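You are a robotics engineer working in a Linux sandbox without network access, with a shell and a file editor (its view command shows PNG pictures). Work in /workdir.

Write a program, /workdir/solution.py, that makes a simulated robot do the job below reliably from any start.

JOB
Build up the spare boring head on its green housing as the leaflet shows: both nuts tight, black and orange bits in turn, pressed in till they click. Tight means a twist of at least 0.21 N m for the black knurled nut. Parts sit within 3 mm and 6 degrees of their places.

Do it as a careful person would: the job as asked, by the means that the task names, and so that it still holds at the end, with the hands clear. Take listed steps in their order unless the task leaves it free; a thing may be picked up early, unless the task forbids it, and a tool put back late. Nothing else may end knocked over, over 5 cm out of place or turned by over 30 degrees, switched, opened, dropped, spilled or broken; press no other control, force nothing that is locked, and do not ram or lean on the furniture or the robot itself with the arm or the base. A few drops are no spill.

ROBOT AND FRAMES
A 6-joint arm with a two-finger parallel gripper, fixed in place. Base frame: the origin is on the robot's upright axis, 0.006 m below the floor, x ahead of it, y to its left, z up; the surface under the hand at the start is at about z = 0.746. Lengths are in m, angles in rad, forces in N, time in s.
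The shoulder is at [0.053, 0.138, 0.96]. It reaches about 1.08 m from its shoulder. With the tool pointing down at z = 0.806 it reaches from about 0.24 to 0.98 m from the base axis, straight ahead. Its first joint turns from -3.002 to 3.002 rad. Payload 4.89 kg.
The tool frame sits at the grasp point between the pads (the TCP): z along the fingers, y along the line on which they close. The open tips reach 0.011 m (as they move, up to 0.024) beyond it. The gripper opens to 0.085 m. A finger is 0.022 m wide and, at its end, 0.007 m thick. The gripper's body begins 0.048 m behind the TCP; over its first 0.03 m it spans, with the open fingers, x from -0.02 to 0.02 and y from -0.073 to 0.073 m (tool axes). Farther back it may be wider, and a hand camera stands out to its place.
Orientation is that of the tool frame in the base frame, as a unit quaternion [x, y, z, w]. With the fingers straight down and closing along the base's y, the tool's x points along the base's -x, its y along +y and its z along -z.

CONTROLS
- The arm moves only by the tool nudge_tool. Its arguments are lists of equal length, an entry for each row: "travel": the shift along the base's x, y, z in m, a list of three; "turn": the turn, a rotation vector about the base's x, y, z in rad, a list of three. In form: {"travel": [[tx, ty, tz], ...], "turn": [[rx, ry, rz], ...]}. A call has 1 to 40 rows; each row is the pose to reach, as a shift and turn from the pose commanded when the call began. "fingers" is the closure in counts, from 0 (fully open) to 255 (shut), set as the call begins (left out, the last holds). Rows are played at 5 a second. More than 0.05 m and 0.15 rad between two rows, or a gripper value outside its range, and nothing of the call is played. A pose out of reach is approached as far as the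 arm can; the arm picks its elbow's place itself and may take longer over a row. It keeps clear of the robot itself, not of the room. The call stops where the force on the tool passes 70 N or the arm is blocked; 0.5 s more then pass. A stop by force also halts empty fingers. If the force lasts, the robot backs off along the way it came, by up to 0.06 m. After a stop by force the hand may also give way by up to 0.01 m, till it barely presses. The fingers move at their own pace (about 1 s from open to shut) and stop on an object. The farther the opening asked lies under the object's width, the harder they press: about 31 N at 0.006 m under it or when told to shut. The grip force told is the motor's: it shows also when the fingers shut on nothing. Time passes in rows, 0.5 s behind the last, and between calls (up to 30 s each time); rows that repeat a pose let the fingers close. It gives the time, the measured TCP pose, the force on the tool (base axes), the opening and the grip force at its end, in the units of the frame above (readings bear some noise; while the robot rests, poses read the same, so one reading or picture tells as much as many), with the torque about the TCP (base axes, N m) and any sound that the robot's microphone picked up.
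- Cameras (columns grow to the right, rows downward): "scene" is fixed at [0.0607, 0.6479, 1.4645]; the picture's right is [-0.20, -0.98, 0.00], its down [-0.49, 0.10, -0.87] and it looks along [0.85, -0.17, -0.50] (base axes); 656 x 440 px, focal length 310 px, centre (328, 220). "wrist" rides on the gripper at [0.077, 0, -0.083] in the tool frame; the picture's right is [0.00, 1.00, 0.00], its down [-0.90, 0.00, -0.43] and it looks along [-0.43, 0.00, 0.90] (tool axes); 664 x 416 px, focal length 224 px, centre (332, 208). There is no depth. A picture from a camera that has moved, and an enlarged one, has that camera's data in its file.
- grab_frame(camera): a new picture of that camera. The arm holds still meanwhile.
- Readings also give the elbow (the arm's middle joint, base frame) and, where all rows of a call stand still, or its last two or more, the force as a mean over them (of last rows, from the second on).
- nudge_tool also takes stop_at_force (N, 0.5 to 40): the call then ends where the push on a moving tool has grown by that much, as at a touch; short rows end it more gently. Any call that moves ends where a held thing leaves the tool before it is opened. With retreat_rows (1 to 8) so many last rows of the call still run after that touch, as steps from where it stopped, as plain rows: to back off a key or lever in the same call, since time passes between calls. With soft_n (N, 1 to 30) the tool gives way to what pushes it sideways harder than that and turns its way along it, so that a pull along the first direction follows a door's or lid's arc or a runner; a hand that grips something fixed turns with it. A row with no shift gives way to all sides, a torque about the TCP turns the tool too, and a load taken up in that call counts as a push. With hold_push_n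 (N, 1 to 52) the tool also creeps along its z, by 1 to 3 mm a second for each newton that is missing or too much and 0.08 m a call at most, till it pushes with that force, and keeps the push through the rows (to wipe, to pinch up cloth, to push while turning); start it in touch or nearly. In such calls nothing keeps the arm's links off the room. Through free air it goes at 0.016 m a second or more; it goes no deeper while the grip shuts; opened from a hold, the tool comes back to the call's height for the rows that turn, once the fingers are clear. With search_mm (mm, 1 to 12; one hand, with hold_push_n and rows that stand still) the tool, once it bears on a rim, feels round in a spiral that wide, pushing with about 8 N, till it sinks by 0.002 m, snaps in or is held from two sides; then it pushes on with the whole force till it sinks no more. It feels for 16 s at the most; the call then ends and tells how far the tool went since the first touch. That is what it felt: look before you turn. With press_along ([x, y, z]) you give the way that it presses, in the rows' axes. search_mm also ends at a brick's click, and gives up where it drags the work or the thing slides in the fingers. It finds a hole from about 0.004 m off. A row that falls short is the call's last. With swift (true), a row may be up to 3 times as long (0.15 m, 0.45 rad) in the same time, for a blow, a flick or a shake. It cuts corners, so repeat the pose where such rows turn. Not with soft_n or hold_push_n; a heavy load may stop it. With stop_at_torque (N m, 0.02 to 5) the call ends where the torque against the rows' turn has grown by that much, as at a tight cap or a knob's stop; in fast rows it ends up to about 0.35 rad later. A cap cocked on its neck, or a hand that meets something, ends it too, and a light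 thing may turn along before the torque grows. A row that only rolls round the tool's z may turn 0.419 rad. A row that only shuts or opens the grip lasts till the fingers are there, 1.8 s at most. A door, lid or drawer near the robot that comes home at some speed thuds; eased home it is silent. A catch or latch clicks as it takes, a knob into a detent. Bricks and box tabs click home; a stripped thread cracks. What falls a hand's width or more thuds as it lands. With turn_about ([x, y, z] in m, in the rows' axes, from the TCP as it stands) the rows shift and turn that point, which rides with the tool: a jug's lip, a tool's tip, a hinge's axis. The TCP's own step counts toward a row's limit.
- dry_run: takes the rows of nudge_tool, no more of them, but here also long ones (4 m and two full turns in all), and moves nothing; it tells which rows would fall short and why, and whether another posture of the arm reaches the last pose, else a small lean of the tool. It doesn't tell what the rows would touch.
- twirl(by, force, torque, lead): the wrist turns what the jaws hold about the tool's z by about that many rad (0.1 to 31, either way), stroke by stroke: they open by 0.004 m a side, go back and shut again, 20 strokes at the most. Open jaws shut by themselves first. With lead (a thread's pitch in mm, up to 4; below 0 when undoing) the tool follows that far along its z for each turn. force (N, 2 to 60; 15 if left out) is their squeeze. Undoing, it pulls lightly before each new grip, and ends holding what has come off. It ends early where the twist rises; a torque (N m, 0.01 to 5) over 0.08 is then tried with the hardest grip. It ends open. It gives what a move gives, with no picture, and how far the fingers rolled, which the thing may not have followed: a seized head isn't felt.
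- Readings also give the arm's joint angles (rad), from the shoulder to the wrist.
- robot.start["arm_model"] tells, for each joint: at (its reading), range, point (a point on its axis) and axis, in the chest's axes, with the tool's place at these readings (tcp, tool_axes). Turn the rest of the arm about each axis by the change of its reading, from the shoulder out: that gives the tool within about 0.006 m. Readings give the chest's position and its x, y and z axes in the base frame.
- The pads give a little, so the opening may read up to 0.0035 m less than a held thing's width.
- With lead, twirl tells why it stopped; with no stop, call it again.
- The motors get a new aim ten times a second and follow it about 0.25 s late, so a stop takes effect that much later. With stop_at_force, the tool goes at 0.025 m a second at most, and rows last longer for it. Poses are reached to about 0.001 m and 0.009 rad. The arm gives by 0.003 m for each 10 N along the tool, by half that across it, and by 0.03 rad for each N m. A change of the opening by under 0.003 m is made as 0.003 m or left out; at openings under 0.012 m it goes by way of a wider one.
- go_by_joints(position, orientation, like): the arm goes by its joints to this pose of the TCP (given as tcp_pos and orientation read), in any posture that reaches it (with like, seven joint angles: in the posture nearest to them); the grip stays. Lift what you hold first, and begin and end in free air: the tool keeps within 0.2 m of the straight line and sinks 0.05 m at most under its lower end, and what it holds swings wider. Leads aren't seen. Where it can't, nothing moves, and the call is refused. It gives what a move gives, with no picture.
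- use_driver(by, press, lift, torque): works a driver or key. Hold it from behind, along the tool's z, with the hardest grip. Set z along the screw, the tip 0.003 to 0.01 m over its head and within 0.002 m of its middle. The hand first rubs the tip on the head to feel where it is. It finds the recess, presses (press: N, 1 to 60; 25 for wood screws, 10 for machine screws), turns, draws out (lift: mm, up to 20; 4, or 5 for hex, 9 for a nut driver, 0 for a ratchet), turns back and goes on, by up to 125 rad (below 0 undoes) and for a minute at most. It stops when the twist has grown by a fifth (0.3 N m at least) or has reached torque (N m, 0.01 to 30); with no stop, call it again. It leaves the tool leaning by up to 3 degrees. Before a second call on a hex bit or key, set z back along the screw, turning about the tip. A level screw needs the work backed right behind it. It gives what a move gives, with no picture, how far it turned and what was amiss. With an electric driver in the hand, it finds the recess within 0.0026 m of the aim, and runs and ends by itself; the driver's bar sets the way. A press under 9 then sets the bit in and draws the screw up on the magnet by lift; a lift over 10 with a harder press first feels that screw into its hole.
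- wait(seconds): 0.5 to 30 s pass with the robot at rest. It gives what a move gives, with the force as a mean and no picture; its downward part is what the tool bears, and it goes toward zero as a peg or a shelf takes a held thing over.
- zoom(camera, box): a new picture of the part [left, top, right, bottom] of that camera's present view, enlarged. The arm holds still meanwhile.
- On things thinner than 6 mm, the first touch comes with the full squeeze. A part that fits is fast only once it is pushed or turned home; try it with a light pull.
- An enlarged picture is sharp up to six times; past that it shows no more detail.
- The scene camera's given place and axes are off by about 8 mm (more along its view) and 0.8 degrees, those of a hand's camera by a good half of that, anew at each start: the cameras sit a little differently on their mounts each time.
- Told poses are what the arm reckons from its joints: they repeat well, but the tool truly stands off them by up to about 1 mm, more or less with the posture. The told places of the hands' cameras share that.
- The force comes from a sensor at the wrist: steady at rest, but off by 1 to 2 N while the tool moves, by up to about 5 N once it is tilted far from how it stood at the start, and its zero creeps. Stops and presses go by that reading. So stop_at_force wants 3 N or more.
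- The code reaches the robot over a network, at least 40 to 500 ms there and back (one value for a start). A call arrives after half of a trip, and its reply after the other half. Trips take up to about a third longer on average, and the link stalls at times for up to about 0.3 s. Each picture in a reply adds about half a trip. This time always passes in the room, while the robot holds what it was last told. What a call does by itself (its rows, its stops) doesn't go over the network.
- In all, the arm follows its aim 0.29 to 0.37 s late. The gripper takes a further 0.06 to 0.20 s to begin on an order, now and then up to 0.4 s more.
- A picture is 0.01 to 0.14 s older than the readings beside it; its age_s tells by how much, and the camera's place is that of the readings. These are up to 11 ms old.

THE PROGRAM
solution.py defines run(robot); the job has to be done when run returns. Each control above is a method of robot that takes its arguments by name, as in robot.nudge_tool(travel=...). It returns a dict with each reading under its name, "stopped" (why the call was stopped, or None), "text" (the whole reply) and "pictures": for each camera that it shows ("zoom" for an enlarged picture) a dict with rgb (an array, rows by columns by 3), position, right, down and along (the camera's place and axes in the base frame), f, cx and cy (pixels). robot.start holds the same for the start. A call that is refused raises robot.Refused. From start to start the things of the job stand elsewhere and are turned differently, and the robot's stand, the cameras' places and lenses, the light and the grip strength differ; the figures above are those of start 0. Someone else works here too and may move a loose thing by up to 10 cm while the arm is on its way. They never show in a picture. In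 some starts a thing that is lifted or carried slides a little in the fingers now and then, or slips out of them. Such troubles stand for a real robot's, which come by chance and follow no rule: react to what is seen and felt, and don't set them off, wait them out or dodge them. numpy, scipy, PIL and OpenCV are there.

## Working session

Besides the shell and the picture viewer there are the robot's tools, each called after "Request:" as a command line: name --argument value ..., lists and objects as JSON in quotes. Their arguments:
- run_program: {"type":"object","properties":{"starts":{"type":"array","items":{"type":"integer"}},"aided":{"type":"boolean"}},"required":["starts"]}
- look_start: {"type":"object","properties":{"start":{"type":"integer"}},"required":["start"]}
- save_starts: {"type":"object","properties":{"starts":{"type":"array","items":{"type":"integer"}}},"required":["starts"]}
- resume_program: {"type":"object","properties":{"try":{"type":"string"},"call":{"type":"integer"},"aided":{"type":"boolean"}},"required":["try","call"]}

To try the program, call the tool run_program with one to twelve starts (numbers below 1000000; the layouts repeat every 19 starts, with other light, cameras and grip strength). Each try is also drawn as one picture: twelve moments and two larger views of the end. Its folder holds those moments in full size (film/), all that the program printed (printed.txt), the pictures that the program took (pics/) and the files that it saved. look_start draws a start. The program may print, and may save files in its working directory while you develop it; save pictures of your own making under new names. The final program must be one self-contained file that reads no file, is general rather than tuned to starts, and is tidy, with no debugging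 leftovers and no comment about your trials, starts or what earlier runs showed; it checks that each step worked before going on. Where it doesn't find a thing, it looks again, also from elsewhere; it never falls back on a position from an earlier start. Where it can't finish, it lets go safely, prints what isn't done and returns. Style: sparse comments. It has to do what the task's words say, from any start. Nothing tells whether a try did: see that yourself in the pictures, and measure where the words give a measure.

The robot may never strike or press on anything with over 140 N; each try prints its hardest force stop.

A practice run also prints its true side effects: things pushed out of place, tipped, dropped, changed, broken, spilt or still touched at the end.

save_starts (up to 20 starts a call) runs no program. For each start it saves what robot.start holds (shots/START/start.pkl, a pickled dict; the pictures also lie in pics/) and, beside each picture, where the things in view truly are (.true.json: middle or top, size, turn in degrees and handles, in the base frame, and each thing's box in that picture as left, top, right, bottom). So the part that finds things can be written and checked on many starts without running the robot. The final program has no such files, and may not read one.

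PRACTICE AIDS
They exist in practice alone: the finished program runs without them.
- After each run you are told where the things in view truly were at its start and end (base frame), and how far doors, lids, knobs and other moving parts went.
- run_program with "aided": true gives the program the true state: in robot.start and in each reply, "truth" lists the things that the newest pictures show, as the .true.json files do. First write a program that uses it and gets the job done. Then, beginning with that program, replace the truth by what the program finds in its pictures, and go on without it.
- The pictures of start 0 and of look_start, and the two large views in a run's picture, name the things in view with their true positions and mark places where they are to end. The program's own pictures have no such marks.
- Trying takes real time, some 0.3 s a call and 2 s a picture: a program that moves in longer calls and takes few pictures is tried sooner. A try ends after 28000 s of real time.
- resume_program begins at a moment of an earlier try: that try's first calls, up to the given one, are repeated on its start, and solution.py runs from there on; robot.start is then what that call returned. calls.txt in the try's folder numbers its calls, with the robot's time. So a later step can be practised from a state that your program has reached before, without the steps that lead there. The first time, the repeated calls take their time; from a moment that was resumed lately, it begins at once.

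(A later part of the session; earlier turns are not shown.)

View /workdir/a.png

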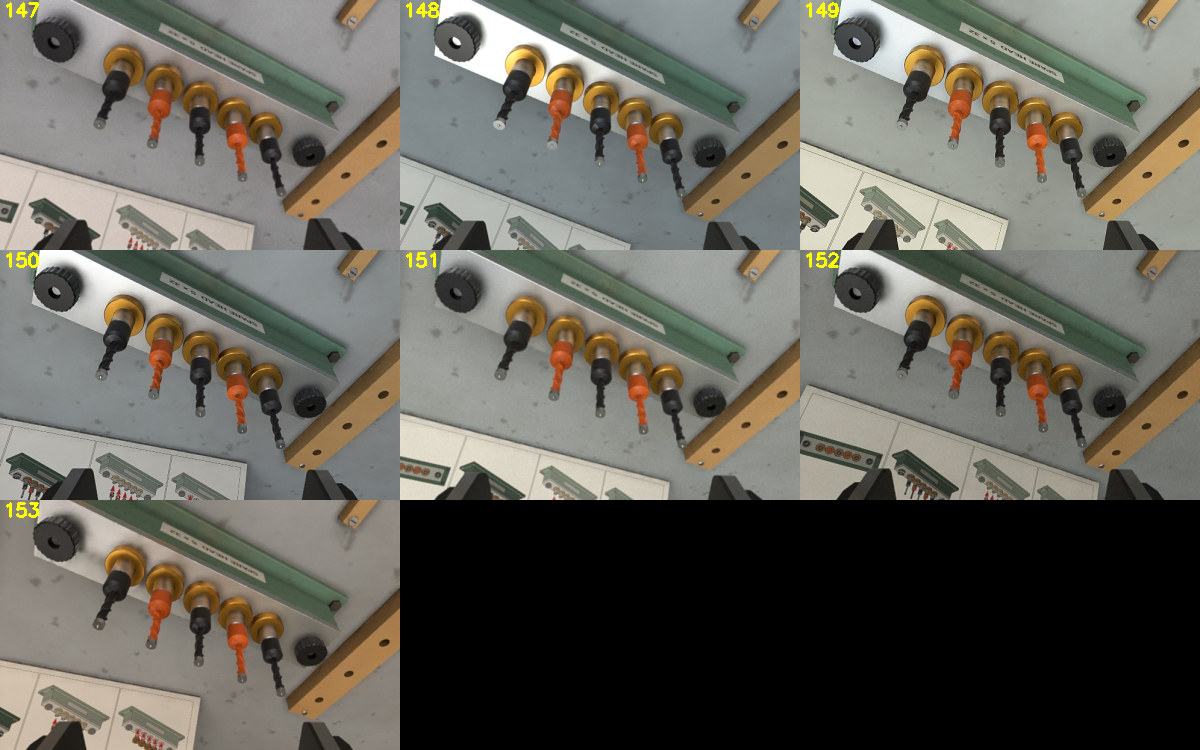

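```bash
cd /workdir && for d in runs/034_start138 runs/035_start145 runs/036_start148 runs/036_start150 runs/036_start153 runs/036_start152; do echo $d; grep grab_frame $d/calls.txt | awk '{printf "%s ", $1}'; echo; done; ls runs/036_start153/pics | sort -n | head -40 | tr '\n' ' '; grep -n "def search_near" -A22 solution.py; grep -n "def take(self, part" -A32 solution.py
```

```text
runs/034_start138
1 3 
runs/035_start145
1 3 
runs/036_start148
1 3 
runs/036_start150
1 3 
runs/036_start153
1 3 
runs/036_start152
1 3 
000_scene.json 000_scene.png 000_wrist.json 000_wrist.png 001_scene.json 001_scene.png 003_wrist.json 003_wrist.png 006_zoom.json 006_zoom.png 010_zoom.json 010_zoom.png 015_zoom.json 015_zoom.png 019_zoom.json 019_zoom.png 024_zoom.json 024_zoom.png 028_zoom.json 028_zoom.png 033_zoom.json 033_zoom.png 037_zoom.json 037_zoom.png 042_zoom.json 042_zoom.png 047_zoom.json 047_zoom.png 051_zoom.json 051_zoom.png 056_zoom.json 056_zoom.png 060_zoom.json 060_zoom.png 065_zoom.json 065_zoom.png 069_zoom.json 069_zoom.png 074_zoom.json 074_zoom.png 1447:    def search_near(self, place):
1448-        targets = [np.clip(place[:2] + offset, (-0.36, -0.1), (0.3, 0.16))
1449-                   for offset in ((-0.09, -0.04), (0, 0.07), (0.09, -0.04))]
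1450-        self.search(self.survey(targets))
1451-        if any(map(self.missing, STOCK)):
1452-            self.search(self.survey(SURVEY))
1453-
1454-    def heights(self, seats):
1455-        """For each seat, the pose of the part that stands in it or just over it, or None."""
1456-        poses = []
1457-        for group in [[seat] for seat in seats] if seats[0].shape is NUT else [seats]:
1458-            middles = np.array([seat.foot + seat.shape.middle for seat in group])
1459-            radius = 0.4 * np.ptp(middles[:, 0]) + 0.7 * group[0].shape.size + 0.015
1460-            views = [self.look(middles.mean(0), radius, 0.13, yaw, -0.3) for yaw in (1.1, 2.04)]
1461-            views = [view for view in views if view]
1462-            if not views:
1463-                raise GiveUp("the housing can't be seen")
1464-            for seat in group:
1465-                score, pose = fit_seated(seat.shape, views, seat.foot)
1466-                poses.append(pose if score > 0.42 else None)
1467-        return poses
1468-
1469-
1179:    def take(self, part, grasp):
1180-        arm = self.arm
1181-        self.settle(Pose(at_height(grasp.p, arm.pose.p[2] - 0.008), grasp.R), np.zeros(3))
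1182-        self.world.parts.remove(part)
1183-        self.failed_grasps.append(grasp)
1184-        self.follow(arm.path(arm.pose, arm.pose.shifted(UP * (grasp.p - arm.measured.p)), 0.01), stop_at_force=8)
1185-        arm.set_fingers(0 if self.opening < 0.07 else 0.06)
1186-        self.load = Load(arm, part)
1187-        self.failed_grasps.pop()
1188-        self.leave_edge()
1189-
1190-    def leave_edge(self):
1191-        """Near the edge of the bench or of the arm's reach, lifts the load on a slant away from it."""
1192-        arm, middle = self.arm, self.load.pose.apply(self.load.shape.middle)
1193-        shifts = np.concatenate([ring(16) * length for length in (0.03, 0.055, 0.08)])
1194-        here, there = (np.minimum(edge_distance(points), 1.04 - flat_distance(points, arm.shoulder))
1195-                       for points in (middle, middle + shifts))
1196-        gains = np.minimum(there, 0.11) - here
1197-        useful = np.argsort(-gains, kind="stable")[:np.sum(gains > 0.02)]
1198-        for shift, lift in product(shifts[useful], (0.012, 0.035)):
1199-            low = arm.pose.shifted(UP * lift)
1200-            high = self.raised(low.shifted(shift), TRAVEL_FLOOR)
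1201-            if self.clearance(arm.path(low, high, 0.008)) > 0.01 and arm.can_follow([low, high]):
1202-                self.follow(arm.path(arm.pose, low, 0.03))
1203-                return self.follow(arm.path(low, high, 0.03))
1204-
1205-    def bring(self, places, entry, accept=lambda pose: True):
1206-        """Carries the load to just over where it first meets one of the places; False if there is no way."""
1207-        for _ in range(4):
1208-            puts = (put for put in self.puts(places) if accept(put[0] @ self.load.grip))
1209-            for goal, self.opening in islice(puts, 20):
1210-                if self.travel(goal.shifted(UP * (entry + 0.02)), goal):
1211-                    break
```

```bash
cd /workdir && cat > dev/slips.py <<'E'
import sys,glob,json,cv2,numpy as np
rows=[]
for d in sys.argv[1:]:
    fs=sorted(glob.glob(d+'/pics/*_zoom.json'),key=lambda f:int(f.split('/')[-1].split('_')[0]))
    js=[json.load(open(f)) for f in fs]
    print(d,' '.join('%s:%d'%(f.split('/')[-1].split('_')[0],j['f']) for f,j in zip(fs,js) if j['f']<520))
E
python3 dev/slips.py runs/034_start138 runs/035_start145 runs/036_start148 runs/036_start150 runs/036_start153 runs/036_start152; cat runs/036_start153/pics/006_zoom.json | head -c 600
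```

```text
runs/034_start138 029:477 043:478 048:348 052:348 057:348 061:348 066:348 071:346 076:348 081:346 085:346 090:346 271:496 275:496 280:374 290:345 296:345 312:425 316:425 584:348 588:348 592:346 788:503 794:503 819:504 826:504 851:504 858:504 884:504 891:504 917:504 924:504 939:499 943:499
runs/035_start145 029:471 043:468 048:344 052:344 057:344 062:344 066:344 071:344 076:344 080:344 085:344 090:344 265:488 269:488 275:370 285:338 291:338 306:420 310:420 331:344 335:344 339:344 712:494 718:494 744:494 751:494 777:493 784:493 808:493 815:493 841:493 848:491 863:491 867:491
runs/036_start148 029:477 043:475 048:345 053:345 058:345 062:345 067:345 071:345 076:345 081:345 086:346 090:345 198:346 202:345 207:344 309:493 313:493 318:374 328:346 334:345 349:424 353:426 728:501 734:501 761:504 768:504 775:504 800:504 807:504 832:501 839:501 865:504 872:504 887:496 891:496
runs/036_start150 028:509 042:507 047:359 051:358 056:358 060:357 065:358 069:359 074:358 078:358 083:358 087:358 217:358 221:358 225:358 254:468 261:468 373:518 379:398 388:376 394:376 409:447 413:446
runs/036_start153 028:483 042:483 047:349 051:348 056:348 060:348 065:348 069:348 074:349 078:349 083:349 087:348 260:498 265:499 270:377 280:351 286:350 301:430 306:431 518:348 523:348 527:349 686:509 692:509 697:509 722:509 729:511 754:511 761:511 787:509 794:509 819:509 826:509 842:501 846:501
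runs/036_start152 028:493 042:491 047:352 051:352 056:352 060:352 065:352 069:352 074:352 079:352 083:352 088:352 262:504 266:506 272:384 281:358 288:358 303:435 307:435 807:509 812:506
{"position": [0.5834, 0.4251, 1.1269], "right": [-0.0642, 0.9979, 0.0001], "down": [0.9003, 0.0579, 0.4316], "along": [0.4306, 0.0279, -0.9021], "f": 832.1, "cx": 337.6, "cy": 319.3, "age_s": 0.053}
```

```bash
cd /workdir && cat > dev/slips.py <<'E'
import glob,cv2,numpy as np
rows=[]
for d,n in (('runs/034_start138',584),('runs/035_start145',331),('runs/036_start148',198),('runs/036_start150',217),('runs/036_start153',518)):
    num=lambda f:int(f.split('/')[-1].split('_')[0])
    fs=sorted(glob.glob(d+'/pics/*_zoom.png'),key=num)
    k=[num(f) for f in fs].index(n)
    ims=[]
    for f in fs[k-4:k]+fs[k+3:k+5]:
        im=cv2.resize(cv2.imread(f),(260,190),interpolation=cv2.INTER_AREA); cv2.putText(im,d[-3:]+':%d'%num(f),(3,16),0,.55,(0,255,255),2); ims.append(im)
    rows.append(np.hstack(ims))
cv2.imwrite('b.png',np.vstack(rows))
E
python3 dev/slips.py; cmp solution.py dev/final_b.py && cmp solution.py runs/036_start153/solution.py && echo same; grep -nE "open\(|pickle|imread|imwrite|truth|np\.load|np\.save" solution.py; head -20 solution.py
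```

```text
same
"""Builds up the spare boring head: spindles, cover, nuts, bushes, bits.

All work is done in the bench frame: its origin lies on the bench under the middle bore,
x runs along the bores toward the bit rack, y points to the leaflet and z up.
"""
from collections import Counter
from copy import copy
from dataclasses import dataclass
from functools import cached_property, lru_cache
from itertools import cycle, islice, product
from typing import NamedTuple

import cv2
import numpy as np
from scipy import ndimage
from scipy.optimize import least_squares
from scipy.spatial.transform import Rotation

MM = 0.001
EX, EY, UP = np.eye(3)
```

View /workdir/b.png

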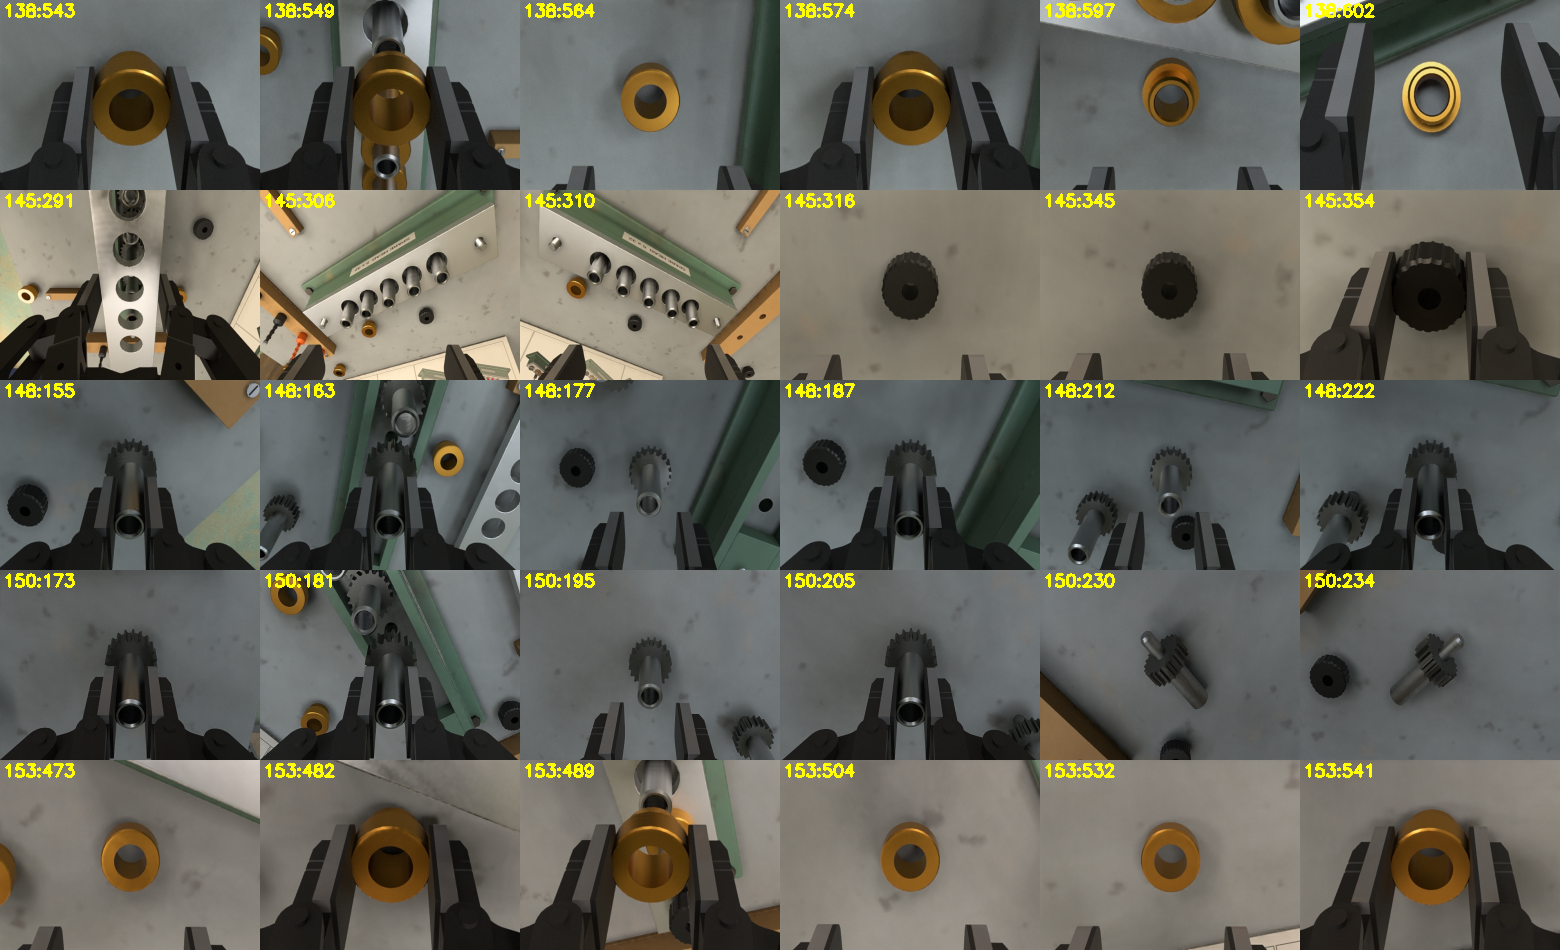

